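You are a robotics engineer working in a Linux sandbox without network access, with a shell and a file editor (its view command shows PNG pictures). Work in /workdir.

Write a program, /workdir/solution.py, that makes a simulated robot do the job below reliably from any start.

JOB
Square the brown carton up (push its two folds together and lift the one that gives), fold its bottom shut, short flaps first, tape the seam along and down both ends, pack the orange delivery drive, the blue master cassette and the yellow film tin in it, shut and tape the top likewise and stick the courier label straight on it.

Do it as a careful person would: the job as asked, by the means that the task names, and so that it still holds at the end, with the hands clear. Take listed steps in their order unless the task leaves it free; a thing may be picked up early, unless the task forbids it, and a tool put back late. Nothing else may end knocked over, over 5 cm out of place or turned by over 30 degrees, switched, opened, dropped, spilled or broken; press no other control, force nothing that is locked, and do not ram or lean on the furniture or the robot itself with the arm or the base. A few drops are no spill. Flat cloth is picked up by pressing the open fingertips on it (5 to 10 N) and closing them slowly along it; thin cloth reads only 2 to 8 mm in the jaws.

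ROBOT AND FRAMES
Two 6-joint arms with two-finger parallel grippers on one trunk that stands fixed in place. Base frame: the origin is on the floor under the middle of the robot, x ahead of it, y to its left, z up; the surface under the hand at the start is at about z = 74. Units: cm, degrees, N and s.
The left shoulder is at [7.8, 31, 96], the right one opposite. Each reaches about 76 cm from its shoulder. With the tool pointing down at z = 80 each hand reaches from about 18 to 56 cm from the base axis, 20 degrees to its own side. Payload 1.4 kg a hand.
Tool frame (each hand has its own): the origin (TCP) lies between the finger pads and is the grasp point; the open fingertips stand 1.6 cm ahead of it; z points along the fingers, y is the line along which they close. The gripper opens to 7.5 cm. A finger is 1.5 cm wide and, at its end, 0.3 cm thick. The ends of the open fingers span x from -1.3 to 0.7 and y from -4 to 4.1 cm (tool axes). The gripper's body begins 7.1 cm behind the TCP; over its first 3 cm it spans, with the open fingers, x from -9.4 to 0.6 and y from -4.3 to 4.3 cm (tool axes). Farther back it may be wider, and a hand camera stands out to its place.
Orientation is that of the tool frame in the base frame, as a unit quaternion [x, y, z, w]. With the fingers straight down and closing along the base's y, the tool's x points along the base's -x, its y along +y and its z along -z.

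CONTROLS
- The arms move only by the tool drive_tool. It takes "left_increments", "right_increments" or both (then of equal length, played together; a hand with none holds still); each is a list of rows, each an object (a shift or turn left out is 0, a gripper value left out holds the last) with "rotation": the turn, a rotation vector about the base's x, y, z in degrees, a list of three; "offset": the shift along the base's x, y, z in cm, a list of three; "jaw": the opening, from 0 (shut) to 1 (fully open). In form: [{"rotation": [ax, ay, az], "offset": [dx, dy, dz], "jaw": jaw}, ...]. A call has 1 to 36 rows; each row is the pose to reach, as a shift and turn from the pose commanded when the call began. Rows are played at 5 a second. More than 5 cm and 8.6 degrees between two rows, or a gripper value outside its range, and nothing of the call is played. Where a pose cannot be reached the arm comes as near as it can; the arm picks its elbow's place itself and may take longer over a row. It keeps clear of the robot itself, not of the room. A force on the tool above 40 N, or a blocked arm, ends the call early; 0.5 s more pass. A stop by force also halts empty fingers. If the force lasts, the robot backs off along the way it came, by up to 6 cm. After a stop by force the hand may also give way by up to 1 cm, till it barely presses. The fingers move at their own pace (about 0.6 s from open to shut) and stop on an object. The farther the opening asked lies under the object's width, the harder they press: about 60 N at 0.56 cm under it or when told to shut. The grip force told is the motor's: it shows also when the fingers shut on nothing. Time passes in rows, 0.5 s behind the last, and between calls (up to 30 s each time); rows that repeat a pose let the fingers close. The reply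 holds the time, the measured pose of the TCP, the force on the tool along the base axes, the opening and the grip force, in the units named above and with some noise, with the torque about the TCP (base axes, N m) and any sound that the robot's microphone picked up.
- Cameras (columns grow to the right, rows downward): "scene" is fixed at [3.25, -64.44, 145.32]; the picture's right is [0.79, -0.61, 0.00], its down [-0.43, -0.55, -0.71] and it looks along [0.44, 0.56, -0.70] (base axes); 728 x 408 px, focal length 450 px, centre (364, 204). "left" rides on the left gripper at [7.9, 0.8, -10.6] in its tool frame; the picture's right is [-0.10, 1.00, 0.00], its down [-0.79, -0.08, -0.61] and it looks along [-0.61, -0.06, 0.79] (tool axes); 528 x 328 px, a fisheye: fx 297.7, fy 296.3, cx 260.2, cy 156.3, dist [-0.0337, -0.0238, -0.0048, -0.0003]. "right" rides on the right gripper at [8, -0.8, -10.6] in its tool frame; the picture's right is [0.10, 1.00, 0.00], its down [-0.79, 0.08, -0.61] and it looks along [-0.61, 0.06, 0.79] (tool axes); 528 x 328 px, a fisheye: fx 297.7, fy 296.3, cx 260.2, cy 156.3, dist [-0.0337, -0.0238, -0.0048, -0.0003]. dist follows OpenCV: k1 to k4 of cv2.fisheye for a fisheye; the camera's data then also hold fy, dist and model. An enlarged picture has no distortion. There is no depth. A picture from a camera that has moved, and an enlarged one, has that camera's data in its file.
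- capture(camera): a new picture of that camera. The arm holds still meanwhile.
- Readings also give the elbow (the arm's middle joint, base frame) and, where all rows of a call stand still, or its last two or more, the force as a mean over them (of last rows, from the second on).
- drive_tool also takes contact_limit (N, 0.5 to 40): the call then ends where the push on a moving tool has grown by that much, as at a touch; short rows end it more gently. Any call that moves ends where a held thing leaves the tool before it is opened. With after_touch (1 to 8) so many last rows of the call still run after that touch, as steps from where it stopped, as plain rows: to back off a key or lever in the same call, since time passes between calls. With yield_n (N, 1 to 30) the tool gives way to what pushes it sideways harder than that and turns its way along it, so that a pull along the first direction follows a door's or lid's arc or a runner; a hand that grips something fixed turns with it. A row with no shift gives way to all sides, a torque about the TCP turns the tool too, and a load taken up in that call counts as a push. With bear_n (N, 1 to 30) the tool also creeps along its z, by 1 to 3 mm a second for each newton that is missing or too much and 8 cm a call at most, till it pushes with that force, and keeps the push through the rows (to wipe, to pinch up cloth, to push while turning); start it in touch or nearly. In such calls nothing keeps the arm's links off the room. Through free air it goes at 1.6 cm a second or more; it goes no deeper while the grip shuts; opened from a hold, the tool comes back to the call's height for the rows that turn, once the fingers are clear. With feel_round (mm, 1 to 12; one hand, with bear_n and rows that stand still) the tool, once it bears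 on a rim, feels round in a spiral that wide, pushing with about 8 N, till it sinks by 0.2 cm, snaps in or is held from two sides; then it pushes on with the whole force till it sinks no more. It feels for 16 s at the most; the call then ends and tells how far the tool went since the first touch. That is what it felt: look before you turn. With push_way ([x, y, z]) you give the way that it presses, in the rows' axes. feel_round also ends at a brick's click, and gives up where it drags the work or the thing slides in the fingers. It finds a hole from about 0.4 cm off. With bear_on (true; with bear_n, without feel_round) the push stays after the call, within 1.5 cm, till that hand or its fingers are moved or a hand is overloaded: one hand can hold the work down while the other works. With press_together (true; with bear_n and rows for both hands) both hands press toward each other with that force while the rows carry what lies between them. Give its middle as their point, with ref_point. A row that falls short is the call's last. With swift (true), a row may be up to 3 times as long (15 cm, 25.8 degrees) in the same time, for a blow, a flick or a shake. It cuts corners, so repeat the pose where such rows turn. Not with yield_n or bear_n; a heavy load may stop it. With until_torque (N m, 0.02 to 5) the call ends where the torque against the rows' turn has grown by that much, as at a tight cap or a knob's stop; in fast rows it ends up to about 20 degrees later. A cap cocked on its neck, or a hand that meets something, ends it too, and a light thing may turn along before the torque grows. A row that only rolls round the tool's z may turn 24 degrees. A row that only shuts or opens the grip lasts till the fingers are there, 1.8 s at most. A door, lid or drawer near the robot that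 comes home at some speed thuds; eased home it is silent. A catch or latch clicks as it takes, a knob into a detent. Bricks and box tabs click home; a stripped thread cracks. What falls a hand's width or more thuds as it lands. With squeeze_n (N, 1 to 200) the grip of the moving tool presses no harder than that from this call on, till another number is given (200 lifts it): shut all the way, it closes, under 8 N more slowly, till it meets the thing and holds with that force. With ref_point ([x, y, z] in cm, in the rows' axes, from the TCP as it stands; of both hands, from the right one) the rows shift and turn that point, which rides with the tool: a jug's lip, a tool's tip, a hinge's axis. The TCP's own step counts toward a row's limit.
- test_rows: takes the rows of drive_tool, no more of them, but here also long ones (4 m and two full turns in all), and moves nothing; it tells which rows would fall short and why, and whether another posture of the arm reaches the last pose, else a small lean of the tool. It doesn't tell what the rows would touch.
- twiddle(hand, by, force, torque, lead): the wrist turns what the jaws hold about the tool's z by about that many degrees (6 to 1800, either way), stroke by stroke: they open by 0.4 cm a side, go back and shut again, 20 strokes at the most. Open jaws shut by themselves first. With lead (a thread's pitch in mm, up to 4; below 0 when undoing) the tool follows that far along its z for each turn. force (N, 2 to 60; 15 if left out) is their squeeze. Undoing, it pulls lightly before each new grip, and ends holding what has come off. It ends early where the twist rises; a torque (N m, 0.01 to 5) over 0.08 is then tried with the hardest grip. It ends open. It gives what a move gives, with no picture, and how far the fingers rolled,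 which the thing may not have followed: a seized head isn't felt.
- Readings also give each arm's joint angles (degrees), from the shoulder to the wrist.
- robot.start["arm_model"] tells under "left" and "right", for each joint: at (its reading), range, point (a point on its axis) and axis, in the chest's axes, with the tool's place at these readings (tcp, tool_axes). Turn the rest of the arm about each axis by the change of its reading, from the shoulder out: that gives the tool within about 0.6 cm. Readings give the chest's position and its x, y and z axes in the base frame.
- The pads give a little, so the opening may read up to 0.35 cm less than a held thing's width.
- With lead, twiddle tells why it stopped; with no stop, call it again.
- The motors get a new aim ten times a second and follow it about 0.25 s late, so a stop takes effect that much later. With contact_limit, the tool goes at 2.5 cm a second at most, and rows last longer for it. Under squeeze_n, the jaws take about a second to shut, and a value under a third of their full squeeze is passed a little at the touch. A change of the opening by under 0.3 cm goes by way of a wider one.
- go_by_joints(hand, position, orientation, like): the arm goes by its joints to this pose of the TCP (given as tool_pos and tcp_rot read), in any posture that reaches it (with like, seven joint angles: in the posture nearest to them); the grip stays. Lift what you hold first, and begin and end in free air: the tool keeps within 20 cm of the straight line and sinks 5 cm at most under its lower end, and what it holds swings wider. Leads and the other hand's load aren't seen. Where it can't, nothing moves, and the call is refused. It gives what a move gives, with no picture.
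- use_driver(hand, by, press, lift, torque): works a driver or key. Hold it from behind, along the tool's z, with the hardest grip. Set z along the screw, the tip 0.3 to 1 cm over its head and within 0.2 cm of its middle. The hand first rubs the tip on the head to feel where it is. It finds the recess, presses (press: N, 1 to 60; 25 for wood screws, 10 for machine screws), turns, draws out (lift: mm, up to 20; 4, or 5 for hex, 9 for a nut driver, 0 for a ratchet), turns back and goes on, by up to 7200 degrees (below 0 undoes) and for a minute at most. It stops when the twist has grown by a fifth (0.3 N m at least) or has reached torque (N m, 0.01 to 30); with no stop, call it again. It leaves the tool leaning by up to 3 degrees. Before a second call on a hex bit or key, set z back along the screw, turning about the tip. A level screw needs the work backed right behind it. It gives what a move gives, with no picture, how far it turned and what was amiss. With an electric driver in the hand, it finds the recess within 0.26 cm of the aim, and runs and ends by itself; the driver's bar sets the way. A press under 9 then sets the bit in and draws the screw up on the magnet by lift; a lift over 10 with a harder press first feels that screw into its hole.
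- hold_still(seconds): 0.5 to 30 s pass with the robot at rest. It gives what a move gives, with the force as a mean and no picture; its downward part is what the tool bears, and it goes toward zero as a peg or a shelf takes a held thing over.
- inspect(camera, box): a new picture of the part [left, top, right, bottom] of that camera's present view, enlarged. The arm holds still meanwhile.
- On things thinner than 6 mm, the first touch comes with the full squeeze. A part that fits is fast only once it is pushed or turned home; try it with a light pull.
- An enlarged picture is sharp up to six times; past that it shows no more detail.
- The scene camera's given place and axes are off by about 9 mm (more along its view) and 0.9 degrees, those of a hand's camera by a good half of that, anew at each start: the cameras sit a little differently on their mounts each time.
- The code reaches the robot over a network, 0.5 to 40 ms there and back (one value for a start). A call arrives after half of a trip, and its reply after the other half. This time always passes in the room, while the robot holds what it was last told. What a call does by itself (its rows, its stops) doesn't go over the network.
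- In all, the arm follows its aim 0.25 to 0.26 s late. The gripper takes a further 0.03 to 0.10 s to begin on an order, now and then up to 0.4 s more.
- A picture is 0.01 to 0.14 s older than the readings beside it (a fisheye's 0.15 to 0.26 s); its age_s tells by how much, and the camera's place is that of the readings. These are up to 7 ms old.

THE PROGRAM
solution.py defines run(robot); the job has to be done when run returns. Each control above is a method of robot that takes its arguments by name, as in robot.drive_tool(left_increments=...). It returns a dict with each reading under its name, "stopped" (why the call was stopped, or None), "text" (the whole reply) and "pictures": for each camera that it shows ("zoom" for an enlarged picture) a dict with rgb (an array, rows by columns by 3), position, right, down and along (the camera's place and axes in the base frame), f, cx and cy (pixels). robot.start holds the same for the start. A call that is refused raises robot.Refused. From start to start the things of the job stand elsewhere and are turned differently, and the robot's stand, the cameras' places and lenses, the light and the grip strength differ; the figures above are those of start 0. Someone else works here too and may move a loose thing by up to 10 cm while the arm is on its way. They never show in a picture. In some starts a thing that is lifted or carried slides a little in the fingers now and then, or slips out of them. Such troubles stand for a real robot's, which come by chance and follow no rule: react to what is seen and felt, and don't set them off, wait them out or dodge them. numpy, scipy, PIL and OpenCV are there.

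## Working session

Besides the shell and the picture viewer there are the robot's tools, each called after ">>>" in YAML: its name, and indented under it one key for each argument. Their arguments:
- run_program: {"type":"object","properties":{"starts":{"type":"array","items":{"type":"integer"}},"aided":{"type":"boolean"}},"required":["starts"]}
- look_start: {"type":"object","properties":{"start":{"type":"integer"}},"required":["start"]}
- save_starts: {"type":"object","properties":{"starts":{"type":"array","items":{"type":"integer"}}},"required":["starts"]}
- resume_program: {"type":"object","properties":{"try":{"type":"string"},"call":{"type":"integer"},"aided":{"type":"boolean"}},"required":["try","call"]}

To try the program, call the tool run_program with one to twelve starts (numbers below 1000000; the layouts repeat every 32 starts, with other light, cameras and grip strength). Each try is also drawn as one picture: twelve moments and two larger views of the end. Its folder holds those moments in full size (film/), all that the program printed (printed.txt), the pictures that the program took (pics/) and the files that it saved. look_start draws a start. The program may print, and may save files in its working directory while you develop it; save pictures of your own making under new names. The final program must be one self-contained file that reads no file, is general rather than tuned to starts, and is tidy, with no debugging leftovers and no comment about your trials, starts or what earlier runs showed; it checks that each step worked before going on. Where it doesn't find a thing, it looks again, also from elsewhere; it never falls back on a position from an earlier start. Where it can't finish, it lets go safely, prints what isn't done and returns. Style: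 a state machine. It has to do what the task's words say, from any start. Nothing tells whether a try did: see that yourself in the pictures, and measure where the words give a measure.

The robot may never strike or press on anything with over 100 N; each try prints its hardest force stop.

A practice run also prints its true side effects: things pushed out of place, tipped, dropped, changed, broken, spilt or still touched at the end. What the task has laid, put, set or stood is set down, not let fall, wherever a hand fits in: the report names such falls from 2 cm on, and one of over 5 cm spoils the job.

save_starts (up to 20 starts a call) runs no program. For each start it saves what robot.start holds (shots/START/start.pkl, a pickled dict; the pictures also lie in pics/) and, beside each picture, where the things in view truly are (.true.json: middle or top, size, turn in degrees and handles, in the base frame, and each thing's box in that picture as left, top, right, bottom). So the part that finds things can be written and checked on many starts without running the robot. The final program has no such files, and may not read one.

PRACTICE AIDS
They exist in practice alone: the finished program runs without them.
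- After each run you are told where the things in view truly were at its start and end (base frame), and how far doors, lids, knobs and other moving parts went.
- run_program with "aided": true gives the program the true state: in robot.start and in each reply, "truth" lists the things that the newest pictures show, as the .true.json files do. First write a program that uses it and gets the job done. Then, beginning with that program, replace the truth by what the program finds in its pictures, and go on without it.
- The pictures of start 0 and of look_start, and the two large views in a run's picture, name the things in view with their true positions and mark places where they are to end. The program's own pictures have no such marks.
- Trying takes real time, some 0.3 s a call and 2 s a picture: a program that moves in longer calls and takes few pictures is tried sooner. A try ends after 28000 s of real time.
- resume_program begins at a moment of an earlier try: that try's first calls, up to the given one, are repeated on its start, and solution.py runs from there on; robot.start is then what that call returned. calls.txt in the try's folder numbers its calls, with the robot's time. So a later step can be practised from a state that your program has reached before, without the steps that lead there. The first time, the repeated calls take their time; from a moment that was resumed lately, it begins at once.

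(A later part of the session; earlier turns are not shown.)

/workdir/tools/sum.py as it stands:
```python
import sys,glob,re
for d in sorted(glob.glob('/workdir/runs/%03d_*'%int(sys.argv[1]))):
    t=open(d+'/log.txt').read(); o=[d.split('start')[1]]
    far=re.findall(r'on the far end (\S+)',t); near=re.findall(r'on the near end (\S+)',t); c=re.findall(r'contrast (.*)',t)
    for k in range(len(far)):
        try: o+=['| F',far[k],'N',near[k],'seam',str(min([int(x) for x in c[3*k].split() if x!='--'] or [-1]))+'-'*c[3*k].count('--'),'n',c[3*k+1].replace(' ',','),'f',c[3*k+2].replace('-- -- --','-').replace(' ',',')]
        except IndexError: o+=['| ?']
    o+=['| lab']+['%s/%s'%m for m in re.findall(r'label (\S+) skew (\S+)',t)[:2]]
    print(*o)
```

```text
truly, at the start (base frame, cm): brown carton middle [39.8, -14.3, 74.2], turned -108.0 degrees; orange delivery drive middle [42.7, 17.4, 75.0], turned 93.0 degrees; brown carton inside top [35.8, -13.0, 80.8], turned -108.0 degrees; blue master cassette middle [49.1, 5.3, 74.8], turned -117.0 degrees; yellow film tin middle [61.7, 2.5, 75.0], turned 89.0 degrees; courier label middle [63.0, 17.0, 81.5], turned -69.0 degrees; brown carton front bottom flap middle [32.1, -11.8, 74.2], turned to 0.0 degrees (shut 90.0, open 0.0); brown carton back bottom flap middle [28.0, -24.1, 75.0], turned to 0.0 degrees (shut 90.0, open 0.0); brown carton left bottom flap middle [33.6, -8.6, 74.8], turned to 0.0 degrees (shut 90.0, open 0.0); brown carton back wall middle [35.8, -26.7, 75.0], turned to 178.0 degrees (shut 90.0, open 0.0); brown carton left wall middle [40.9, -11.0, 74.8], turned to 2.0 degrees (shut 90.0, open 0.0); brown carton right bottom flap middle [27.3, -27.6, 74.4], turned to -0.0 degrees (shut 90.0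, open 0.0); brown carton right wall middle [34.7, -30.0, 74.4], turned to 2.0 degrees (shut 90.0, open 0.0); brown carton left top flap middle [48.3, -13.4, 74.8], turned to 0.0 degrees (shut 90.0, open 0.0); brown carton front top flap middle [47.5, -16.8, 74.2], turned to 0.0 degrees (shut 90.0, open 0.0); brown carton back top flap middle [43.5, -29.2, 75.0], turned to 0.0 degrees (shut 90.0, open 0.0)
truly, at the end (base frame, cm): brown carton middle [40.9, -9.6, 79.0], turned 151.0 degrees; courier label middle [45.1, -4.3, 84.0], turned -120.0 degrees; red tape gun middle [47.9, -44.1, 76.9], turned 15.0 degrees; brown carton front top flap middle [42.6, -6.7, 83.8], turned to 90.2 degrees (shut 90.0, open 0.0); yellow t-shirt middle [52.8, 56.3, 77.2], its own corners (two of the hem, then the upper outer ends) [[50.4, 53.6, 74.1], [51.4, 59.4, 74.1], [49.9, 65.4, 74.1], [57.4, 51.6, 74.1]], the middle of its top edge [54.0, 58.0, 79.8], 20% lying open; brown carton left top flap middle [49.9, -7.2, 83.4], turned to 89.9 degrees (shut 90.0, open 0.0); brown carton left wall middle [52.8, -8.6, 79.0], turned to 87.0 degrees (shut 90.0, open 0.0); brown carton front bottom flap middle [42.6, -6.7, 74.2], turned to 90.0 degrees (shut 90.0, open 0.0); brown carton right top flap middle [38.0, -0.1, 83.4], turned to 90.0 degrees (shut 90.0, open 0.0); brown carton right wall middle [35.1, 1.4, 79.0], turned to 87.0 degrees (shut 90.0, open 0.0); brown carton back top flap middle [45.3, -0.6, 83.8], turned to 90.3 degrees (shut 90.0, open 0.0); brown carton back wall middle [46.9, 2.3, 79.0], turned to 93.0 degrees (shut 90.0, open 0.0); label feeder middle [66.1, 18.2, 77.7], turned -69.0 degrees
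truly, parts that move: brown carton front bottom flap turns from 90 (shut) to 0 (open) degrees: 0 at the start, -2.7 to 90.7 on the way, 90 at the end; brown carton back bottom flap turns from 90 (shut) to 0 (open) degrees: 0 at the start, -2.9 to 90.6 on the way, 90 at the end; brown carton left bottom flap turns from 90 (shut) to 0 (open) degrees: 0 at the start, 0 to 159.2 on the way, 89.7 at the end; brown carton back wall turns from 90 (shut) to 0 (open) degrees: 178 at the start, 66.3 to 178 on the way, 93 at the end; brown carton left wall turns from 90 (shut) to 0 (open) degrees: 2 at the start, 2 to 113.7 on the way, 87 at the end; brown carton right bottom flap turns from 90 (shut) to 0 (open) degrees: -0 at the start, -0 to 156.9 on the way, 89.9 at the end; brown carton right wall turns from 90 (shut) to 0 (open) degrees: 2 at the start, 2 to 113.7 on the way, 87 at the end; brown carton left top flap turns from 90 (shut) to 0 (open) degrees: 0 at the start, 0 to 157.1 on the way, 89.9 at the end

start 239: the program ran to its end; ended at 927 s after 652 calls; force stops 0; side effects: none; picture: runs/087_start239/film.png
truly, at the start (base frame, cm): brown carton middle [43.5, -7.0, 74.2], turned -63.0 degrees; orange delivery drive middle [35.7, 20.0, 75.0], turned -57.0 degrees; brown carton inside top [39.8, -8.9, 80.8], turned -63.0 degrees; blue master cassette middle [47.2, 24.7, 74.8], turned 168.0 degrees; yellow film tin middle [49.4, 11.1, 75.0], turned 46.0 degrees; courier label middle [64.0, 22.1, 81.5], turned -100.0 degrees; brown carton left bottom flap middle [35.0, -7.4, 74.8], turned to 0.0 degrees (shut 90.0, open 0.0); brown carton front bottom flap middle [36.3, -10.7, 74.2], turned to 0.0 degrees (shut 90.0, open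 0.0); brown carton left wall middle [41.9, -3.9, 74.8], turned to 2.0 degrees (shut 90.0, open 0.0); brown carton back bottom flap middle [42.1, -22.3, 75.0], turned to 0.0 degrees (shut 90.0, open 0.0); brown carton left top flap middle [48.8, -0.4, 74.8], turned to 0.0 degrees (shut 90.0, open 0.0); brown carton back wall middle [49.4, -18.6, 75.0], turned to 178.0 degrees (shut 90.0, open 0.0); brown carton front top flap middle [50.8, -3.4, 74.2], turned to 0.0 degrees (shut 90.0, open 0.0); brown carton back top flap middle [56.6, -15.0, 75.0], turned to 0.0 degrees (shut 90.0, open 0.0); brown carton right top flap middle [57.9, -18.3, 74.4], turned to -0.0 degrees (shut 90.0, open 0.0); red tape gun middle [46.6, -36.5, 76.9], turned 1.0 degrees
truly, at the end (base frame, cm): brown carton middle [41.3, -9.3, 79.0], turned 151.0 degrees; courier label middle [45.3, -3.9, 84.0], turned -118.0 degrees; red tape gun middle [47.2, -36.9, 76.9], turned 1.0 degrees; brown carton front top flap middle [42.9, -6.4, 83.8], turned to 90.3 degrees (shut 90.0, open 0.0); yellow t-shirt middle [52.8, 61.3, 77.2], its own corners (two of the hem, then the upper outer ends) [[50.4, 58.6, 74.1], [51.4, 64.4, 74.1], [49.9, 70.4, 74.1], [57.4, 56.6, 74.1]], the middle of its top edge [54.0, 63.0, 79.8], 20% lying open; brown carton left wall middle [53.2, -8.2, 79.0], turned to 87.0 degrees (shut 90.0, open 0.0); brown carton right top flap middle [38.3, 0.1, 83.4], turned to 90.1 degrees (shut 90.0, open 0.0); brown carton right wall middle [35.3, 1.6, 79.0], turned to 87.0 degrees (shut 90.0, open 0.0); brown carton back top flap middle [45.6, -0.2, 83.8], turned to 90.2 degrees (shut 90.0, open 0.0); brown carton back wall middle [47.2, 2.7, 79.0], turned to 93.0 degrees (shut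 90.0, open 0.0); label feeder middle [67.3, 21.5, 77.7], turned -100.0 degrees
truly, parts that move: brown carton left bottom flap turns from 90 (shut) to 0 (open) degrees: 0 at the start, 0 to 158.8 on the way, 89.7 at the end; brown carton front bottom flap turns from 90 (shut) to 0 (open) degrees: 0 at the start, -2.5 to 90.6 on the way, 90 at the end; brown carton left wall turns from 90 (shut) to 0 (open) degrees: 2 at the start, 2 to 112.4 on the way, 87 at the end; brown carton back bottom flap turns from 90 (shut) to 0 (open) degrees: 0 at the start, -1.2 to 90.6 on the way, 90 at the end; brown carton left top flap turns from 90 (shut) to 0 (open) degrees: 0 at the start, 0 to 157.9 on the way, 89.9 at the end; brown carton back wall turns from 90 (shut) to 0 (open) degrees: 178 at the start, 67.6 to 178 on the way, 93 at the end; brown carton front top flap turns from 90 (shut) to 0 (open) degrees: 0 at the start, -1.5 to 90.4 on the way, 90.3 at the end; brown carton back top flap turns from 90 (shut) to 0 (open) degrees: 0 at the start, -1.3 to 90.4 on the way, 90.2 at the end

start 240: the program ran to its end; ended at 1044 s after 745 calls; force stops 0; side effects: cc tin was dropped, not set down; picture: runs/087_start240/film.png
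truly, at the start (base frame, cm): brown carton middle [43.2, -15.5, 74.2], turned -72.0 degrees; orange delivery drive middle [41.0, 5.1, 75.0], turned -91.0 degrees; brown carton inside top [39.2, -16.8, 80.8], turned -72.0 degrees; blue master cassette middle [53.7, 4.3, 74.8], turned 177.0 degrees; yellow film tin middle [63.1, -10.2, 75.0], turned -53.0 degrees; courier label middle [65.0, 14.9, 81.5], turned -96.0 degrees; brown carton front bottom flap middle [35.5, -18.0, 74.2], turned to 0.0 degrees (shut 90.0, open 0.0); brown carton left bottom flap middle [34.7, -14.5, 74.8], turned to 0.0 degrees (shut 90.0, open 0.0); brown carton back bottom flap middle [39.5, -30.4, 75.0], turned to 0.0 degrees (shut 90.0, open 0.0); brown carton left wall middle [42.1, -12.1, 74.8], turned to 2.0 degrees (shut 90.0, open 0.0); brown carton right bottom flap middle [40.9, -33.6, 74.4], turned to -0.0 degrees (shut 90.0, open 0.0); brown carton back wall middle [47.2, -27.8, 75.0], turned to 178.0 degrees (shut 90.0, open 0.0); brown carton right wall middle [48.3, -31.2, 74.4], turned to 2.0 degrees (shut 90.0, open 0.0); brown carton left top flap middle [49.5, -9.7, 74.8], turned to 0.0 degrees (shut 90.0, open 0.0); brown carton front top flap middle [50.9, -13.0, 74.2], turned to 0.0 degrees (shut 90.0, open 0.0); brown carton back top flap middle [54.9, -25.3, 75.0], turned to 0.0 degrees (shut 90.0, open 0.0)
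truly, at the end (base frame, cm): brown carton middle [40.6, -10.5, 79.0], turned 151.0 degrees; courier label middle [44.8, -4.3, 84.0], turned -117.0 degrees; red tape gun middle [52.7, -47.8, 76.9], turned -3.0 degrees; brown carton front top flap middle [42.2, -7.6, 83.8], turned to 90.2 degrees (shut 90.0, open 0.0); yellow t-shirt middle [57.9, 51.3, 77.1], its own corners (two of the hem, then the upper outer ends) [[55.6, 48.8, 74.2], [56.4, 54.4, 74.1], [55.0, 60.5, 74.1], [62.4, 46.6, 74.1]], the middle of its top edge [58.9, 52.9, 79.7], 19% lying open; brown carton front bottom flap middle [42.2, -7.6, 74.2], turned to 90.0 degrees (shut 90.0, open 0.0); brown carton left wall middle [52.4, -9.4, 79.0], turned to 87.0 degrees (shut 90.0, open 0.0); brown carton right top flap middle [37.6, -1.0, 83.4], turned to 90.0 degrees (shut 90.0, open 0.0); brown carton right wall middle [34.6, 0.4, 79.0], turned to 87.0 degrees (shut 90.0, open 0.0); brown carton back top flap middle [44.9, -1.4, 83.8], turned to 90.3 degrees (shut 90.0, open 0.0); brown carton back wall middle [46.5, 1.5, 79.0], turned to 93.0 degrees (shut 90.0, open 0.0)
truly, parts that move: brown carton front bottom flap turns from 90 (shut) to 0 (open) degrees: 0 at the start, -1.7 to 90.6 on the way, 90 at the end; brown carton left bottom flap turns from 90 (shut) to 0 (open) degrees: 0 at the start, 0 to 157.6 on the way, 89.7 at the end; brown carton back bottom flap turns from 90 (shut) to 0 (open) degrees: 0 at the start, -1.5 to 90.6 on the way, 90.4 at the end; brown carton left wall turns from 90 (shut) to 0 (open) degrees: 2 at the start, 2 to 111.8 on the way, 87 at the end; brown carton right bottom flap turns from 90 (shut) to 0 (open) degrees: -0 at the start, -0 to 158.5 on the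 way, 89.7 at the end; brown carton back wall turns from 90 (shut) to 0 (open) degrees: 178 at the start, 68.2 to 178 on the way, 93 at the end; brown carton right wall turns from 90 (shut) to 0 (open) degrees: 2 at the start, 2 to 111.8 on the way, 87 at the end; brown carton left top flap turns from 90 (shut) to 0 (open) degrees: 0 at the start, 0 to 156.3 on the way, 89.9 at the end

start 241: the program ran to its end; ended at 980 s after 695 calls; force stops 0; side effects: none; picture: runs/087_start241/film.png
truly, at the start (base frame, cm): brown carton middle [50.0, -9.6, 74.2], turned -125.0 degrees; orange delivery drive middle [45.3, 10.0, 75.0], turned -76.0 degrees; brown carton inside top [46.6, -7.1, 80.8], turned -125.0 degrees; blue master cassette middle [55.5, 26.7, 74.8], turned -11.0 degrees; yellow film tin middle [43.4, 28.8, 75.0], turned 146.0 degrees; courier label middle [57.6, 10.7, 81.5], turned -91.0 degrees; brown carton back bottom flap middle [35.9, -15.5, 75.0], turned to 0.0 degrees (shut 90.0, open 0.0); brown carton right bottom flap middle [34.2, -18.6, 74.4], turned to -0.0 degrees (shut 90.0, open 0.0); brown carton front bottom flap middle [43.4, -4.9, 74.2], turned to 0.0 degrees (shut 90.0, open 0.0); yellow t-shirt middle [57.8, 61.3, 77.2], its own corners (two of the hem, then the upper outer ends) [[55.4, 58.6, 74.1], [56.4, 64.4, 74.1], [54.9, 70.4, 74.1], [62.4, 56.6, 74.1]], the middle of its top edge [59.0, 63.0, 79.8], 20% lying open; brown carton left bottom flap middle [45.7, -2.2, 74.8], turned to 0.0 degrees (shut 90.0, open 0.0); brown carton back wall middle [42.5, -20.2, 75.0], turned to 178.0 degrees (shut 90.0, open 0.0); brown carton right wall middle [40.5, -23.1, 74.4], turned to 2.0 degrees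 (shut 90.0, open 0.0); brown carton left wall middle [52.0, -6.7, 74.8], turned to 2.0 degrees (shut 90.0, open 0.0); brown carton back top flap middle [49.2, -24.9, 75.0], turned to 0.0 degrees (shut 90.0, open 0.0); brown carton right top flap middle [46.8, -27.5, 74.4], turned to -0.0 degrees (shut 90.0, open 0.0)
truly, at the end (base frame, cm): brown carton middle [40.7, -11.7, 79.0], turned 155.0 degrees; courier label middle [44.7, -5.6, 84.0], turned -113.0 degrees; red tape gun middle [51.7, -39.7, 76.9], turned 9.0 degrees; brown carton front top flap middle [42.0, -8.6, 83.8], turned to 90.2 degrees (shut 90.0, open 0.0); brown carton left top flap middle [49.3, -8.4, 83.4], turned to 89.9 degrees (shut 90.0, open 0.0); brown carton right top flap middle [36.9, -2.5, 83.4], turned to 89.9 degrees (shut 90.0, open 0.0); brown carton front bottom flap middle [42.0, -8.6, 74.2], turned to 90.0 degrees (shut 90.0, open 0.0); brown carton left wall middle [52.4, -9.7, 79.0], turned to 87.0 degrees (shut 90.0, open 0.0); brown carton back top flap middle [44.2, -2.3, 83.8], turned to 90.3 degrees (shut 90.0, open 0.0); brown carton right wall middle [33.9, -1.2, 79.0], turned to 87.0 degrees (shut 90.0, open 0.0); yellow t-shirt middle [57.8, 61.3, 77.2], its own corners (two of the hem, then the upper outer ends) [[55.4, 58.6, 74.1], [56.4, 64.4, 74.1], [54.9, 70.4, 74.1], [62.4, 56.6, 74.1]], the middle of its top edge [59.0, 63.0, 79.8], 20% lying open; brown carton back wall middle [45.6, 0.8, 79.0], turned to 93.0 degrees (shut 90.0, open 0.0); label feeder middle [61.0, 10.5, 77.7], turned -91.0 degrees
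truly, parts that move: brown carton back bottom flap turns from 90 (shut) to 0 (open) degrees: 0 at the start, -1.5 to 90.7 on the way, 90 at the end; brown carton right bottom flap turns from 90 (shut) to 0 (open) degrees: -0 at the start, -0 to 157.2 on the way, 89.6 at the end; brown carton front bottom flap turns from 90 (shut) to 0 (open) degrees: 0 at the start, -2.5 to 90.7 on the way, 90 at the end; brown carton left bottom flap turns from 90 (shut) to 0 (open) degrees: 0 at the start, 0 to 160.4 on the way, 89.7 at the end; brown carton back wall turns from 90 (shut) to 0 (open) degrees: 178 at the start, 68.7 to 178 on the way, 93 at the end; brown carton right wall turns from 90 (shut) to 0 (open) degrees: 2 at the start, 2 to 92.8 on the way, 87 at the end; brown carton left wall turns from 90 (shut) to 0 (open) degrees: 2 at the start, 2 to 111.3 on the way, 87 at the end; brown carton back top flap turns from 90 (shut) to 0 (open) degrees: 0 at the start, -1.3 to 90.4 on the way, 90.3 at the end

start 242: the program ran to its end; ended at 984 s after 676 calls; force stops 0; side effects: none; picture: runs/087_start242/film.png
truly, at the start (base frame, cm): orange delivery drive middle [62.5, -17.0, 75.0], turned -87.0 degrees; brown carton inside top [39.4, -9.6, 80.8], turned -125.0 degrees; blue master cassette middle [40.9, 9.3, 74.8], turned -180.0 degrees; yellow film tin middle [52.8, 3.9, 75.0], turned -71.0 degrees; courier label middle [63.8, 6.7, 81.5], turned -104.0 degrees; brown carton back bottom flap middle [28.7, -18.0, 75.0], turned to 0.0 degrees (shut 90.0, open 0.0); brown carton left bottom flap middle [38.5, -4.7, 74.8], turned to 0.0 degrees (shut 90.0, open 0.0); brown carton back wall middle [35.4, -22.6, 75.0], turned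 to 178.0 degrees (shut 90.0, open 0.0); brown carton right bottom flap middle [27.0, -21.1, 74.4], turned to -0.0 degrees (shut 90.0, open 0.0); brown carton front bottom flap middle [36.2, -7.3, 74.2], turned to 0.0 degrees (shut 90.0, open 0.0); brown carton right wall middle [33.3, -25.5, 74.4], turned to 2.0 degrees (shut 90.0, open 0.0); brown carton left wall middle [44.9, -9.1, 74.8], turned to 2.0 degrees (shut 90.0, open 0.0); brown carton back top flap middle [42.0, -27.3, 75.0], turned to 0.0 degrees (shut 90.0, open 0.0); brown carton right top flap middle [39.7, -30.0, 74.4], turned to -0.0 degrees (shut 90.0, open 0.0); brown carton front top flap middle [49.5, -16.7, 74.2], turned to 0.0 degrees (shut 90.0, open 0.0); brown carton left top flap middle [51.2, -13.6, 74.8], turned to 0.0 degrees (shut 90.0, open 0.0)
truly, at the end (base frame, cm): brown carton middle [46.1, 2.5, 79.0], turned -26.0 degrees; courier label middle [44.6, -4.0, 84.0], turned -115.0 degrees; yellow t-shirt middle [52.8, 46.3, 77.2], its own corners (two of the hem, then the upper outer ends) [[50.4, 43.6, 74.1], [51.4, 49.4, 74.1], [49.9, 55.4, 74.1], [57.4, 41.6, 74.1]], the middle of its top edge [54.0, 48.0, 79.8], 20% lying open; red tape gun middle [46.3, -54.5, 76.9], turned 11.0 degrees; brown carton back wall middle [40.9, -9.8, 79.0], turned to 93.0 degrees (shut 90.0, open 0.0); brown carton back top flap middle [42.3, -6.9, 83.8], turned to 90.2 degrees (shut 90.0, open 0.0); brown carton back bottom flap middle [42.3, -6.9, 74.2], turned to 90.0 degrees (shut 90.0, open 0.0); brown carton left top flap middle [37.4, -0.6, 83.4], turned to 90.0 degrees (shut 90.0, open 0.0); brown carton right wall middle [52.7, -8.1, 79.0], turned to 87.0 degrees (shut 90.0, open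 0.0); brown carton front top flap middle [44.7, -0.5, 83.8], turned to 90.3 degrees (shut 90.0, open 0.0); brown carton left wall middle [34.3, 0.7, 79.0], turned to 87.0 degrees (shut 90.0, open 0.0)
truly, parts that move: brown carton back bottom flap turns from 90 (shut) to 0 (open) degrees: 0 at the start, -1.8 to 90.4 on the way, 90 at the end; brown carton left bottom flap turns from 90 (shut) to 0 (open) degrees: 0 at the start, 0 to 159.3 on the way, 89.9 at the end; brown carton back wall turns from 90 (shut) to 0 (open) degrees: 178 at the start, 67.9 to 178 on the way, 93 at the end; brown carton right bottom flap turns from 90 (shut) to 0 (open) degrees: -0 at the start, -0 to 157.8 on the way, 89.7 at the end; brown carton front bottom flap turns from 90 (shut) to 0 (open) degrees: 0 at the start, -2.8 to 90.4 on the way, 90.1 at the end; brown carton right wall turns from 90 (shut) to 0 (open) degrees: 2 at the start, 2 to 112.1 on the way, 87 at the end; brown carton left wall turns from 90 (shut) to 0 (open) degrees: 2 at the start, 2 to 112.1 on the way, 87 at the end; brown carton back top flap turns from 90 (shut) to 0 (open) degrees: 0 at the start, -1.3 to 90.4 on the way, 90.2 at the end

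start 243: the program ran to its end; ended at 1836 s after 1273 calls; force stops 0; side effects: none; picture: runs/087_start243/film.png
truly, at the start (base frame, cm): brown carton middle [39.7, -12.6, 74.2], turned -86.0 degrees; orange delivery drive middle [36.0, 5.2, 75.0], turned -98.0 degrees; brown carton inside top [35.5, -12.9, 80.8], turned -86.0 degrees; blue master cassette middle [50.9, 22.6, 74.8], turned 40.0 degrees; yellow film tin middle [48.9, 3.6, 75.0], turned 77.0 degrees; courier label middle [66.9, 10.0, 81.5], turned -80.0 degrees; brown carton back bottom flap middle [32.5, -26.1, 75.0], turned to 0.0 degrees (shut 90.0, open 0.0); brown carton back wall middle [40.6, -25.6, 75.0], turned to 178.0 degrees (shut 90.0, open 0.0); brown carton front bottom flap middle [31.6, -13.1, 74.2], turned to 0.0 degrees (shut 90.0, open 0.0); brown carton left bottom flap middle [31.8, -9.6, 74.8], turned to 0.0 degrees (shut 90.0, open 0.0); brown carton right bottom flap middle [33.1, -29.6, 74.4], turned to -0.0 degrees (shut 90.0, open 0.0); brown carton left wall middle [39.5, -9.1, 74.8], turned to 2.0 degrees (shut 90.0, open 0.0); brown carton right wall middle [40.8, -29.1, 74.4], turned to 2.0 degrees (shut 90.0, open 0.0); brown carton back top flap middle [48.7, -25.0, 75.0], turned to 0.0 degrees (shut 90.0, open 0.0); brown carton front top flap middle [47.8, -12.0, 74.2], turned to 0.0 degrees (shut 90.0, open 0.0); brown carton left top flap middle [47.2, -8.6, 74.8], turned to 0.0 degrees (shut 90.0, open 0.0)
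truly, at the end (base frame, cm): brown carton middle [36.0, 39.0, 79.1], turned -15.0 degrees; orange delivery drive middle [31.3, 29.8, 75.6], turned 164.0 degrees; blue master cassette middle [55.8, 17.9, 74.8], turned -92.0 degrees; courier label middle [66.9, 10.0, 81.5], turned -80.0 degrees; brown carton left top flap middle [22.0, 35.6, 85.4], turned to -54.9 degrees (shut 90.0, open 0.0); brown carton back top flap middle [33.9, 29.1, 84.5], turned to 78.3 degrees (shut 90.0, open 0.0); brown carton left wall middle [24.7, 35.0, 79.0], turned to 87.9 degrees (shut 90.0, open 0.0); brown carton front top flap middle [35.2, 35.8, 83.3], turned to 100.6 degrees (shut 90.0, open 0.0); brown carton back wall middle [33.1, 26.0, 79.0], turned to 92.1 degrees (shut 90.0, open 0.0); brown carton left bottom flap middle [27.9, 34.3, 74.6], turned to 89.6 degrees (shut 90.0, open 0.0); brown carton right top flap middle [44.3, 29.9, 86.8], turned to 0.7 degrees (shut 90.0, open 0.0); brown carton back bottom flap middle [33.9, 29.2, 74.2], turned to 89.6 degrees (shut 90.0, open 0.0); brown carton right wall middle [44.4, 29.9, 79.0], turned to 87.9 degrees (shut 90.0, open 0.0); yellow t-shirt middle [52.8, 56.3, 77.2], its own corners (two of the hem, then the upper outer ends) [[50.4, 53.6, 74.1], [51.4, 59.4, 74.1], [49.9, 65.4, 74.1], [57.4, 51.6, 74.1]], the middle of its top edge [54.0, 57.9, 79.8], 20% lying open
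truly, parts that move: brown carton back bottom flap turns from 90 (shut) to 0 (open) degrees: 0 at the start, -1.9 to 90.4 on the way, 89.6 at the end; brown carton back wall turns from 90 (shut) to 0 (open) degrees: 178 at the start, 67.2 to 178 on the way, 92.1 at the end; brown carton front bottom flap turns from 90 (shut) to 0 (open) degrees: 0 at the start, -3.4 to 90.4 on the way, 89.7 at the end; brown carton left bottom flap turns from 90 (shut) to 0 (open) degrees: 0 at the start, 0 to 157.6 on the way, 89.6 at the end; brown carton right bottom flap turns from 90 (shut) to 0 (open) degrees: -0 at the start, -0 to 158.9 on the way, 89.6 at the end; brown carton left wall turns from 90 (shut) to 0 (open) degrees: 2 at the start, 2 to 112.8 on the way, 87.9 at the end; brown carton right wall turns from 90 (shut) to 0 (open) degrees: 2 at the start, 2 to 112.8 on the way, 87.9 at the end; brown carton back top flap turns from 90 (shut) to 0 (open) degrees: 0 at the start, -2.1 to 128.3 on the way, 78.3 at the end

start 244: the program ran to its end; ended at 967 s after 680 calls; force stops 0; side effects: none; picture: runs/087_start244/film.png
truly, at the start (base frame, cm): brown carton middle [41.3, -2.5, 74.2], turned -104.0 degrees; orange delivery drive middle [34.1, 15.5, 75.0], turned -81.0 degrees; brown carton inside top [37.2, -1.5, 80.8], turned -104.0 degrees; blue master cassette middle [45.4, 19.5, 74.8], turned 59.0 degrees; yellow film tin middle [61.5, 0.3, 75.0], turned 178.0 degrees; courier label middle [61.1, 19.4, 81.5], turned -117.0 degrees; brown carton back bottom flap middle [30.3, -13.1, 75.0], turned to 0.0 degrees (shut 90.0, open 0.0); brown carton back wall middle [38.2, -15.1, 75.0], turned to 178.0 degrees (shut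 90.0, open 0.0); brown carton front bottom flap middle [33.4, -0.5, 74.2], turned to 0.0 degrees (shut 90.0, open 0.0); brown carton left bottom flap middle [34.7, 2.8, 74.8], turned to 0.0 degrees (shut 90.0, open 0.0); brown carton left wall middle [42.2, 0.9, 74.8], turned to 2.0 degrees (shut 90.0, open 0.0); brown carton back top flap middle [46.1, -17.0, 75.0], turned to 0.0 degrees (shut 90.0, open 0.0); brown carton front top flap middle [49.2, -4.4, 74.2], turned to 0.0 degrees (shut 90.0, open 0.0); brown carton left top flap middle [49.7, -0.9, 74.8], turned to 0.0 degrees (shut 90.0, open 0.0); red tape gun middle [49.3, -41.1, 76.9], turned 0.0 degrees; label feeder middle [64.1, 17.9, 77.7], turned -117.0 degrees
truly, at the end (base frame, cm): brown carton middle [41.6, -9.9, 79.0], turned 155.0 degrees; courier label middle [45.3, -4.0, 84.0], turned -113.0 degrees; red tape gun middle [49.2, -41.8, 76.9], turned 0.0 degrees; brown carton front top flap middle [43.0, -6.8, 83.8], turned to 90.3 degrees (shut 90.0, open 0.0); yellow t-shirt middle [52.8, 61.3, 77.2], its own corners (two of the hem, then the upper outer ends) [[50.4, 58.6, 74.1], [51.4, 64.4, 74.1], [49.9, 70.4, 74.1], [57.4, 56.6, 74.1]], the middle of its top edge [54.0, 63.0, 79.8], 20% lying open; brown carton right top flap middle [38.1, -0.8, 83.4], turned to 90.0 degrees (shut 90.0, open 0.0); brown carton left wall middle [53.6, -8.0, 79.0], turned to 89.2 degrees (shut 90.0, open 0.0); brown carton right wall middle [35.1, 0.5, 79.0], turned to 89.2 degrees (shut 90.0, open 0.0); brown carton back top flap middle [45.6, -0.7, 83.8], turned to 90.3 degrees (shut 90.0, open 0.0); brown carton back wall middle [47.0, 2.3, 79.0], turned to 90.8 degrees (shut 90.0, open 0.0); label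 feeder middle [64.0, 17.9, 77.7], turned -117.0 degrees
truly, parts that move: brown carton back bottom flap turns from 90 (shut) to 0 (open) degrees: 0 at the start, -1.7 to 90.4 on the way, 90 at the end; brown carton back wall turns from 90 (shut) to 0 (open) degrees: 178 at the start, 68 to 178 on the way, 90.8 at the end; brown carton front bottom flap turns from 90 (shut) to 0 (open) degrees: 0 at the start, -2.2 to 90.4 on the way, 90 at the end; brown carton left bottom flap turns from 90 (shut) to 0 (open) degrees: 0 at the start, 0 to 158.6 on the way, 89.7 at the end; brown carton left wall turns from 90 (shut) to 0 (open) degrees: 2 at the start, 2 to 112 on the way, 89.2 at the end; brown carton back top flap turns from 90 (shut) to 0 (open) degrees: 0 at the start, -1.6 to 90.4 on the way, 90.3 at the end; brown carton front top flap turns from 90 (shut) to 0 (open) degrees: 0 at the start, -1.6 to 90.4 on the way, 90.3 at the end; brown carton left top flap turns from 90 (shut) to 0 (open) degrees: 0 at the start, 0 to 156.7 on the way, 90 at the end

start 245: the program ran to its end; ended at 941 s after 669 calls; force stops 0; side effects: none; picture: runs/087_start245/film.png
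truly, at the start (base frame, cm): orange delivery drive middle [30.0, 23.2, 75.0], turned 100.0 degrees; brown carton inside top [33.7, 0.0, 80.8], turned -102.0 degrees; blue master cassette middle [42.3, 16.6, 74.8], turned -94.0 degrees; yellow film tin middle [56.6, 1.2, 75.0], turned -14.0 degrees; courier label middle [58.8, 19.4, 81.5], turned -95.0 degrees; brown carton back wall middle [35.1, -13.6, 75.0], turned to 178.0 degrees (shut 90.0, open 0.0); brown carton back bottom flap middle [27.2, -11.9, 75.0], turned to 0.0 degrees (shut 90.0, open 0.0); brown carton right wall middle [34.4, -17.1, 74.4], turned to 2.0 degrees (shut 90.0, open 0.0); brown carton right bottom flap middle [26.8, -15.4, 74.4], turned to -0.0 degrees (shut 90.0, open 0.0); brown carton back top flap middle [43.1, -15.3, 75.0], turned to 0.0 degrees (shut 90.0, open 0.0); brown carton front bottom flap middle [29.9, 0.8, 74.2], turned to 0.0 degrees (shut 90.0, open 0.0); brown carton right top flap middle [42.0, -18.6, 74.4], turned to -0.0 degrees (shut 90.0, open 0.0); brown carton left wall middle [38.6, 2.5, 74.8], turned to 2.0 degrees (shut 90.0, open 0.0); brown carton left bottom flap middle [31.0, 4.1, 74.8], turned to 0.0 degrees (shut 90.0, open 0.0); brown carton front top flap middle [45.8, -2.6, 74.2], turned to 0.0 degrees (shut 90.0, open 0.0); brown carton left top flap middle [46.1, 0.9, 74.8], turned to 0.0 degrees (shut 90.0, open 0.0)
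truly, at the end (base frame, cm): brown carton middle [41.2, -9.8, 79.0], turned 150.0 degrees; courier label middle [45.2, -4.3, 84.0], turned -119.0 degrees; red tape gun middle [42.5, -39.2, 76.9], turned 7.0 degrees; brown carton front top flap middle [42.8, -6.9, 83.8], turned to 90.3 degrees (shut 90.0, open 0.0); yellow t-shirt middle [47.8, 61.3, 77.2], its own corners (two of the hem, then the upper outer ends) [[45.4, 58.6, 74.1], [46.4, 64.4, 74.1], [44.9, 70.4, 74.1], [52.4, 56.6, 74.1]], the middle of its top edge [49.0, 63.0, 79.8], 20% lying open; brown carton left wall middle [53.1, -8.9, 79.0], turned to 87.0 degrees (shut 90.0, open 0.0); brown carton right top flap middle [38.3, -0.3, 83.4], turned to 90.1 degrees (shut 90.0, open 0.0); brown carton right wall middle [35.4, 1.2, 79.0], turned to 87.0 degrees (shut 90.0, open 0.0); label feeder middle [62.1, 19.1, 77.7], turned -95.0 degrees; brown carton back top flap middle [45.6, -0.8, 83.8], turned to 90.3 degrees (shut 90.0, open 0.0); brown carton back wall middle [47.2, 2.1, 79.0], turned to 93.0 degrees (shut 90.0, open 0.0)
truly, parts that move: brown carton back wall turns from 90 (shut) to 0 (open) degrees: 178 at the start, 68.7 to 178 on the way, 93 at the end; brown carton back bottom flap turns from 90 (shut) to 0 (open) degrees: 0 at the start, -1.5 to 90.7 on the way, 90 at the end; brown carton right wall turns from 90 (shut) to 0 (open) degrees: 2 at the start, 2 to 111.3 on the way, 87 at the end; brown carton right bottom flap turns from 90 (shut) to 0 (open) degrees: -0 at the start, -0 to 157.7 on the way, 94.8 at the end; brown carton back top flap turns from 90 (shut) to 0 (open) degrees: 0 at the start, -1.4 to 90.4 on the way, 90.3 at the end; brown carton front bottom flap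 turns from 90 (shut) to 0 (open) degrees: 0 at the start, -2.4 to 90.7 on the way, 90 at the end; brown carton right top flap turns from 90 (shut) to 0 (open) degrees: -0 at the start, -0 to 159 on the way, 90.1 at the end; brown carton left wall turns from 90 (shut) to 0 (open) degrees: 2 at the start, 2 to 111.3 on the way, 87 at the end

start 246: the program ran to its end; ended at 937 s after 650 calls; force stops 0; side effects: none; picture: runs/087_start246/film.png
truly, at the start (base frame, cm): brown carton middle [46.5, -14.6, 74.2], turned -102.0 degrees; orange delivery drive middle [41.0, 3.9, 75.0], turned 10.0 degrees; brown carton inside top [42.3, -13.7, 80.8], turned -102.0 degrees; blue master cassette middle [41.8, 20.2, 74.8], turned -176.0 degrees; yellow film tin middle [52.6, 3.0, 75.0], turned -7.0 degrees; courier label middle [61.6, 10.3, 81.5], turned -73.0 degrees; brown carton back bottom flap middle [35.7, -25.6, 75.0], turned to 0.0 degrees (shut 90.0, open 0.0); brown carton right bottom flap middle [35.4, -29.1, 74.4], turned to -0.0 degrees (shut 90.0, open 0.0); brown carton front bottom flap middle [38.5, -12.9, 74.2], turned to 0.0 degrees (shut 90.0, open 0.0); brown carton back wall middle [43.7, -27.3, 75.0], turned to 178.0 degrees (shut 90.0, open 0.0); brown carton left bottom flap middle [39.6, -9.5, 74.8], turned to 0.0 degrees (shut 90.0, open 0.0); brown carton left wall middle [47.2, -11.2, 74.8], turned to 2.0 degrees (shut 90.0, open 0.0); brown carton back top flap middle [51.6, -29.0, 75.0], turned to 0.0 degrees (shut 90.0, open 0.0); brown carton front top flap middle [54.4, -16.4, 74.2], turned to 0.0 degrees (shut 90.0, open 0.0); brown carton left top flap middle [54.8, -12.8, 74.8], turned to 0.0 degrees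 (shut 90.0, open 0.0); red tape gun middle [53.5, -43.1, 76.9], turned -3.0 degrees
truly, at the end (base frame, cm): brown carton middle [47.3, 2.1, 79.0], turned -29.0 degrees; courier label middle [44.8, -4.3, 84.0], turned -118.0 degrees; red tape gun middle [53.3, -43.8, 76.9], turned -3.0 degrees; brown carton back wall middle [41.0, -9.7, 79.0], turned to 91.4 degrees (shut 90.0, open 0.0); brown carton back top flap middle [42.6, -6.8, 83.8], turned to 90.2 degrees (shut 90.0, open 0.0); brown carton right top flap middle [50.1, -7.2, 83.4], turned to 90.0 degrees (shut 90.0, open 0.0); yellow t-shirt middle [57.8, 56.3, 77.2], its own corners (two of the hem, then the upper outer ends) [[55.4, 53.6, 74.1], [56.4, 59.4, 74.1], [54.9, 65.4, 74.1], [62.4, 51.6, 74.1]], the middle of its top edge [59.0, 58.0, 79.8], 20% lying open; brown carton back bottom flap middle [42.6, -6.8, 74.2], turned to 90.0 degrees (shut 90.0, open 0.0); brown carton right wall middle [53.0, -8.7, 79.0], turned to 88.6 degrees (shut 90.0, open 0.0); brown carton left top flap middle [38.2, -0.4, 83.4], turned to 90.0 degrees (shut 90.0, open 0.0); brown carton left wall middle [35.2, 1.1, 79.0], turned to 88.6 degrees (shut 90.0, open 0.0); brown carton front top flap middle [45.6, -0.8, 83.8], turned to 90.3 degrees (shut 90.0, open 0.0); label feeder middle [64.7, 11.3, 77.7], turned -73.0 degrees
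truly, parts that move: brown carton back bottom flap turns from 90 (shut) to 0 (open) degrees: 0 at the start, -3.4 to 90.5 on the way, 90 at the end; brown carton right bottom flap turns from 90 (shut) to 0 (open) degrees: -0 at the start, -0 to 157.5 on the way, 89.7 at the end; brown carton front bottom flap turns from 90 (shut) to 0 (open) degrees: 0 at the start, -2.5 to 90.5 on the way, 90.2 at the end; brown carton back wall turns from 90 (shut) to 0 (open) degrees: 178 at the start, 67.6 to 178 on the way, 91.4 at the end; brown carton left bottom flap turns from 90 (shut) to 0 (open) degrees: 0 at the start, 0 to 159.4 on the way, 90 at the end; brown carton left wall turns from 90 (shut) to 0 (open) degrees: 2 at the start, 2 to 112.4 on the way, 88.6 at the end; brown carton back top flap turns from 90 (shut) to 0 (open) degrees: 0 at the start, -1.4 to 90.4 on the way, 90.2 at the end; brown carton front top flap turns from 90 (shut) to 0 (open) degrees: 0 at the start, -2 to 90.4 on the way, 90.3 at the end
```

```bash
cd /workdir && grep -H '!!' runs/087_start*/log.txt | cut -c1-220; python3 tools/sum.py 087 | cut -c1-200
```

```text
runs/087_start236/log.txt:!! #463 long_flaps: a flap did not fold
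runs/087_start236/log.txt:!! #543 take_gun: stopped in row 6 (right hand): the held thing left the tool; the commanded pose is now the measured one
runs/087_start237/log.txt:!! #145 square_up: the carton did not open
runs/087_start237/log.txt:!! #255 long_flaps: a flap did not fold
runs/087_start238/log.txt:!! #349 pack: stopped in row 8 (left hand): the held thing left the tool; the commanded pose is now the measured one
runs/087_start238/log.txt:!! #520 long_flaps: a flap did not fold
runs/087_start239/log.txt:!! #445 long_flaps: a flap did not fold
runs/087_start240/log.txt:!! #404 pack: stopped in row 12 (left hand): the held thing left the tool; the commanded pose is now the measured one
runs/087_start240/log.txt:!! #537 long_flaps: a flap did not fold
runs/087_start241/log.txt:!! #462 long_flaps: a flap did not fold
runs/087_start242/log.txt:!! #215 long_flaps: a flap did not fold
runs/087_start243/log.txt:!! #213 long_flaps: a flap did not fold
runs/087_start243/log.txt:!! #452 pack: stopped in row 3 (left hand): the held thing left the tool; the commanded pose is now the measured one
runs/087_start243/log.txt:!! #496 pack: stopped in row 8 (left hand): the held thing left the tool; the commanded pose is now the measured one
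runs/087_start243/log.txt:!! #637 short_flaps: a flap did not fold
runs/087_start243/log.txt:!! #733 tape: the tape gun's roller does not show over the seam
runs/087_start243/log.txt:!! #796 tape: stopped in row 9 (right hand): the held thing left the tool; the commanded pose is now the measured one
runs/087_start243/log.txt:!! #899 tape: stopped in row 15 (right hand): the held thing left the tool; the commanded pose is now the measured one
runs/087_start243/log.txt:!! #1013 tape: the tape gun's roller does not show over the seam
runs/087_start243/log.txt:!! #1121 tape: the tape gun's roller does not show over the seam
runs/087_start243/log.txt:!! #1216 tape: the tape gun's roller does not show over the seam
runs/087_start243/log.txt:!! #1273 Not done: tape and the steps after it.
runs/087_start244/log.txt:!! #213 long_flaps: a flap did not fold
runs/087_start245/log.txt:!! #462 long_flaps: a flap did not fold
runs/087_start246/log.txt:!! #448 long_flaps: a flap did not fold
232 | F ...x....x....x N .....x..x...x..... seam 61 n 110,91,85 f 23,15,9 | F ..x.x.x...x. N ....x...x..x.xx. seam 65 n 173,106,101 f 12,15,17 | lab 0.50/2.1 0.90/1.4
236 | F ...x..x....x N ....x....x..x.... seam 52 n 123,111,106 f - | F .x.x..x....x N ....x....x.x... seam 60 n 117,94,87 f 37,35,30 | lab 0.48/-1.4 0.89/-0.7
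237 | F ...x..x....x N .....x...x..x..... seam 51 n 93,92,85 f 32,34,32 | F ..x.x.x....x N ....x...x...xxx. seam 45 n 81,62,50 f 11,10,9 | lab 0.48/-0.7 0.89/0.0
238 | F ...x..x....x N ....x....x..x..... seam 56 n 120,107,104 f 6,0,3 | F ..xx..x....x N ....x....x.x.x.. seam 62 n 101,55,45 f 17,15,12 | lab 0.50/-0.7 0.89/-0.7
239 | F ...x..x....x N ....x...x...x.... seam 50 n 92,83,80 f 6,6,4 | F ..x.x.x....x N ....x...x...x... seam 56 n 72,55,46 f 19,19,15 | lab 0.45/0.7 0.89/0.7
240 | F ....x.x....x N x...x...x..x..... seam 51 n 122,115,101 f 25,22,18 | F ..xx..x....x N ....x...x..x..x seam 66 n 105,88,92 f 44,42,40 | lab 0.44/4.2 0.91/1.4
241 | F ...x..x....x N ....x...x...x..... seam 42 n 129,106,108 f 5,2,4 | F ..x...x....x N ....x...x...x... seam 60 n 116,90,88 f 16,15,11 | lab 0.50/2.1 0.90/0.7
242 | F ...x..x....x N ....x....x.x..... seam 63 n 136,112,110 f 14,14,16 | F ..xx..x....x N ....x...x..x... seam 62 n 100,57,40 f 52,54,46 | lab 0.48/-2.1 0.90/0.7
243 | F ...x..x....x N .....x...x..x..... seam 60 n 96,86,86 f 30,28,25 | lab
244 | F ...x..x....x N .....x..x..x...... seam 62 n 108,91,83 f 9,9,10 | F ..x.x.x....x N .....x...x.x.xx. seam 65 n 89,56,44 f 19,21,29 | lab 0.48/-2.1 0.90/1.4
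245 | F ...x..x....x N ....x....x.x..... seam 64 n 88,75,68 f - | F ..xx...x....x N x....x..x..x.x... seam 65 n 51,36,30 f 30,26,21 | lab 0.49/0.7 0.89/0.0
246 | F ....x.x....x N ....x....x.x..... seam 23 n 137,117,112 f 12,8,6 | F ..x.x.x....x N .....x...x.x.... seam 59 n 122,86,78 f 37,33,28 | lab 0.47/-1.4 0.90/0.7
```

```bash
cd /workdir && grep -n "def \|^class " src/f_job.py | head -120
```

```text
3:class Taper:
11:    def __init__(self, arms, lid):
15:    def step(self, x, z, lean, force=NOTHING):
21:    def far_steps(self):
26:    def near_steps(self):
31:    def steadying(self, x=1, yaw=0, tilt=35):
36:    def roller(self):
39:    def sight(self, bare, view):
43:        def across(view, image, xs, zs):
57:    def roll(self, x, z, lean, push=NOTHING, slack=0.7):
73:    def up_far_end(self):
89:    def begin_seam(self):
96:    def finish_seam(self):
104:    def down_near_end(self):
130:class Job:
133:    def __init__(self, robot):
149:    def run(self):
166:    def recover(self):
191:    def grip(self, hand, thing, width, balls, squeeze=200):
199:    def let_go(self, hand, wider):
205:    def leave(self, hand):
210:    def put_back(self, hand):
219:    def come_to(self, thing, hand, plan, opening):
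234:    def survey(self):
242:    def turn_gun(self):
247:        def plan(yaw, nearer, aside):
255:    def plan(self):
260:        def spots(x, y, outline):
264:        def taping(spot, yaw):
269:        def packing(spot, yaw):
272:        def squaring(spot):
284:    def clear(self):
289:        def lanes(order):
303:    def make_handy(self, item, needed):
312:    def slide_way(self, item, needed, others):
317:        def crowding(points):
322:        def faults(points, spare):
337:    def drawing(self, thing, hand, points):
341:        def plan(pitch, roll, yaw):
342:            def at(point, force=NOTHING):
351:    def drag(self, item, way):
361:        def plan():
364:            def pinching(pitch, share):
384:    def lay_out(self):
396:            def frames(aside):
399:            def room(aside):
413:    def popping(anchor, span=33.0):
418:        def step(angle, length, push, up=0.0, slid=0.0, tilt=50):
423:        def arc(corners, pushes):
433:    def widening(anchor, corner):
435:        def step(angle, push=0.0, gap=0.0, up=0.0):
445:    def pop(self, anchor):
449:        def span():
452:        def from_here():
476:    def square_up(self):
481:    def widen(self):
490:    def check_opened(self, least):
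497:    def clasping(frame, corner=48.0, stagger=4.4):
499:        def step(angle, gap=0.0, push=0.0, tilt=-3):
512:    def stand_up(self):
525:        def holding(left, pitch, tilt=65, push=4.2, press=0.0):
547:    def true_up(self):
558:    def push_corners(self):
566:        def plan(hand, pitch, tilt, roll):
577:    def facing(self, yaw, height=0.0):
582:    def fold(self, steps, stops, speed, slack=3.5):
592:    def spread_flaps(self):
600:        def plan(pitch, tilt):
611:    def short_flaps(self):
617:        def plan(hand, pitch, tilt):
618:            def on(angle, push=0.0, gap=0.0, lower=0.0):
643:    def carry(self, *way):
645:        def plan(hand, pitch, tilt):
646:            def at(frame, push=4.0, gap=0.0):
658:    def swing(self, place, tolerance=(2.0, 6.0), tow_from=0.0):
674:    def tow(self, begin, place):
678:        def plan(hand, side, back, lean, pitch, angle):
697:    def on_long_flap(x, angle, gap):
703:    def crease_flaps(self):
707:        def plan(hand, folder, pitch):
710:            def on(angle, gap=0.0):
728:    def long_flaps(self):
734:        def plan(hand, pitch, x):
735:            def on(angle, gap=0.0):
747:        def spread(y, z, press=0.0):
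759:    def slide_gun(self, goal):
768:    def grasp_gun(self, hold, borne):
775:    def take_gun(self):
785:    def tape(self):
797:        def aside(yaw, pitch):
805:        def steady(**values):
815:    def lay_gun_down(self):
819:    def check_tape(self):
838:    def feel(self, height):
840:        def plan(pitch):
852:    def turn_over(self):
867:    def lowering(self, item, frame):
874:    def pack(self):
885:        def plan(yaw, lean):
901:    def look_inside(self):
917:    def take_label(self):
924:        def plan(pitch, tilt):
951:    def offering(self, x, y, z):
956:    def stick_label(self):
960:        def right(x, z, press=0.0):
975:    def check_label(self):
982:    def tidy(self):
991:def run(robot):
```

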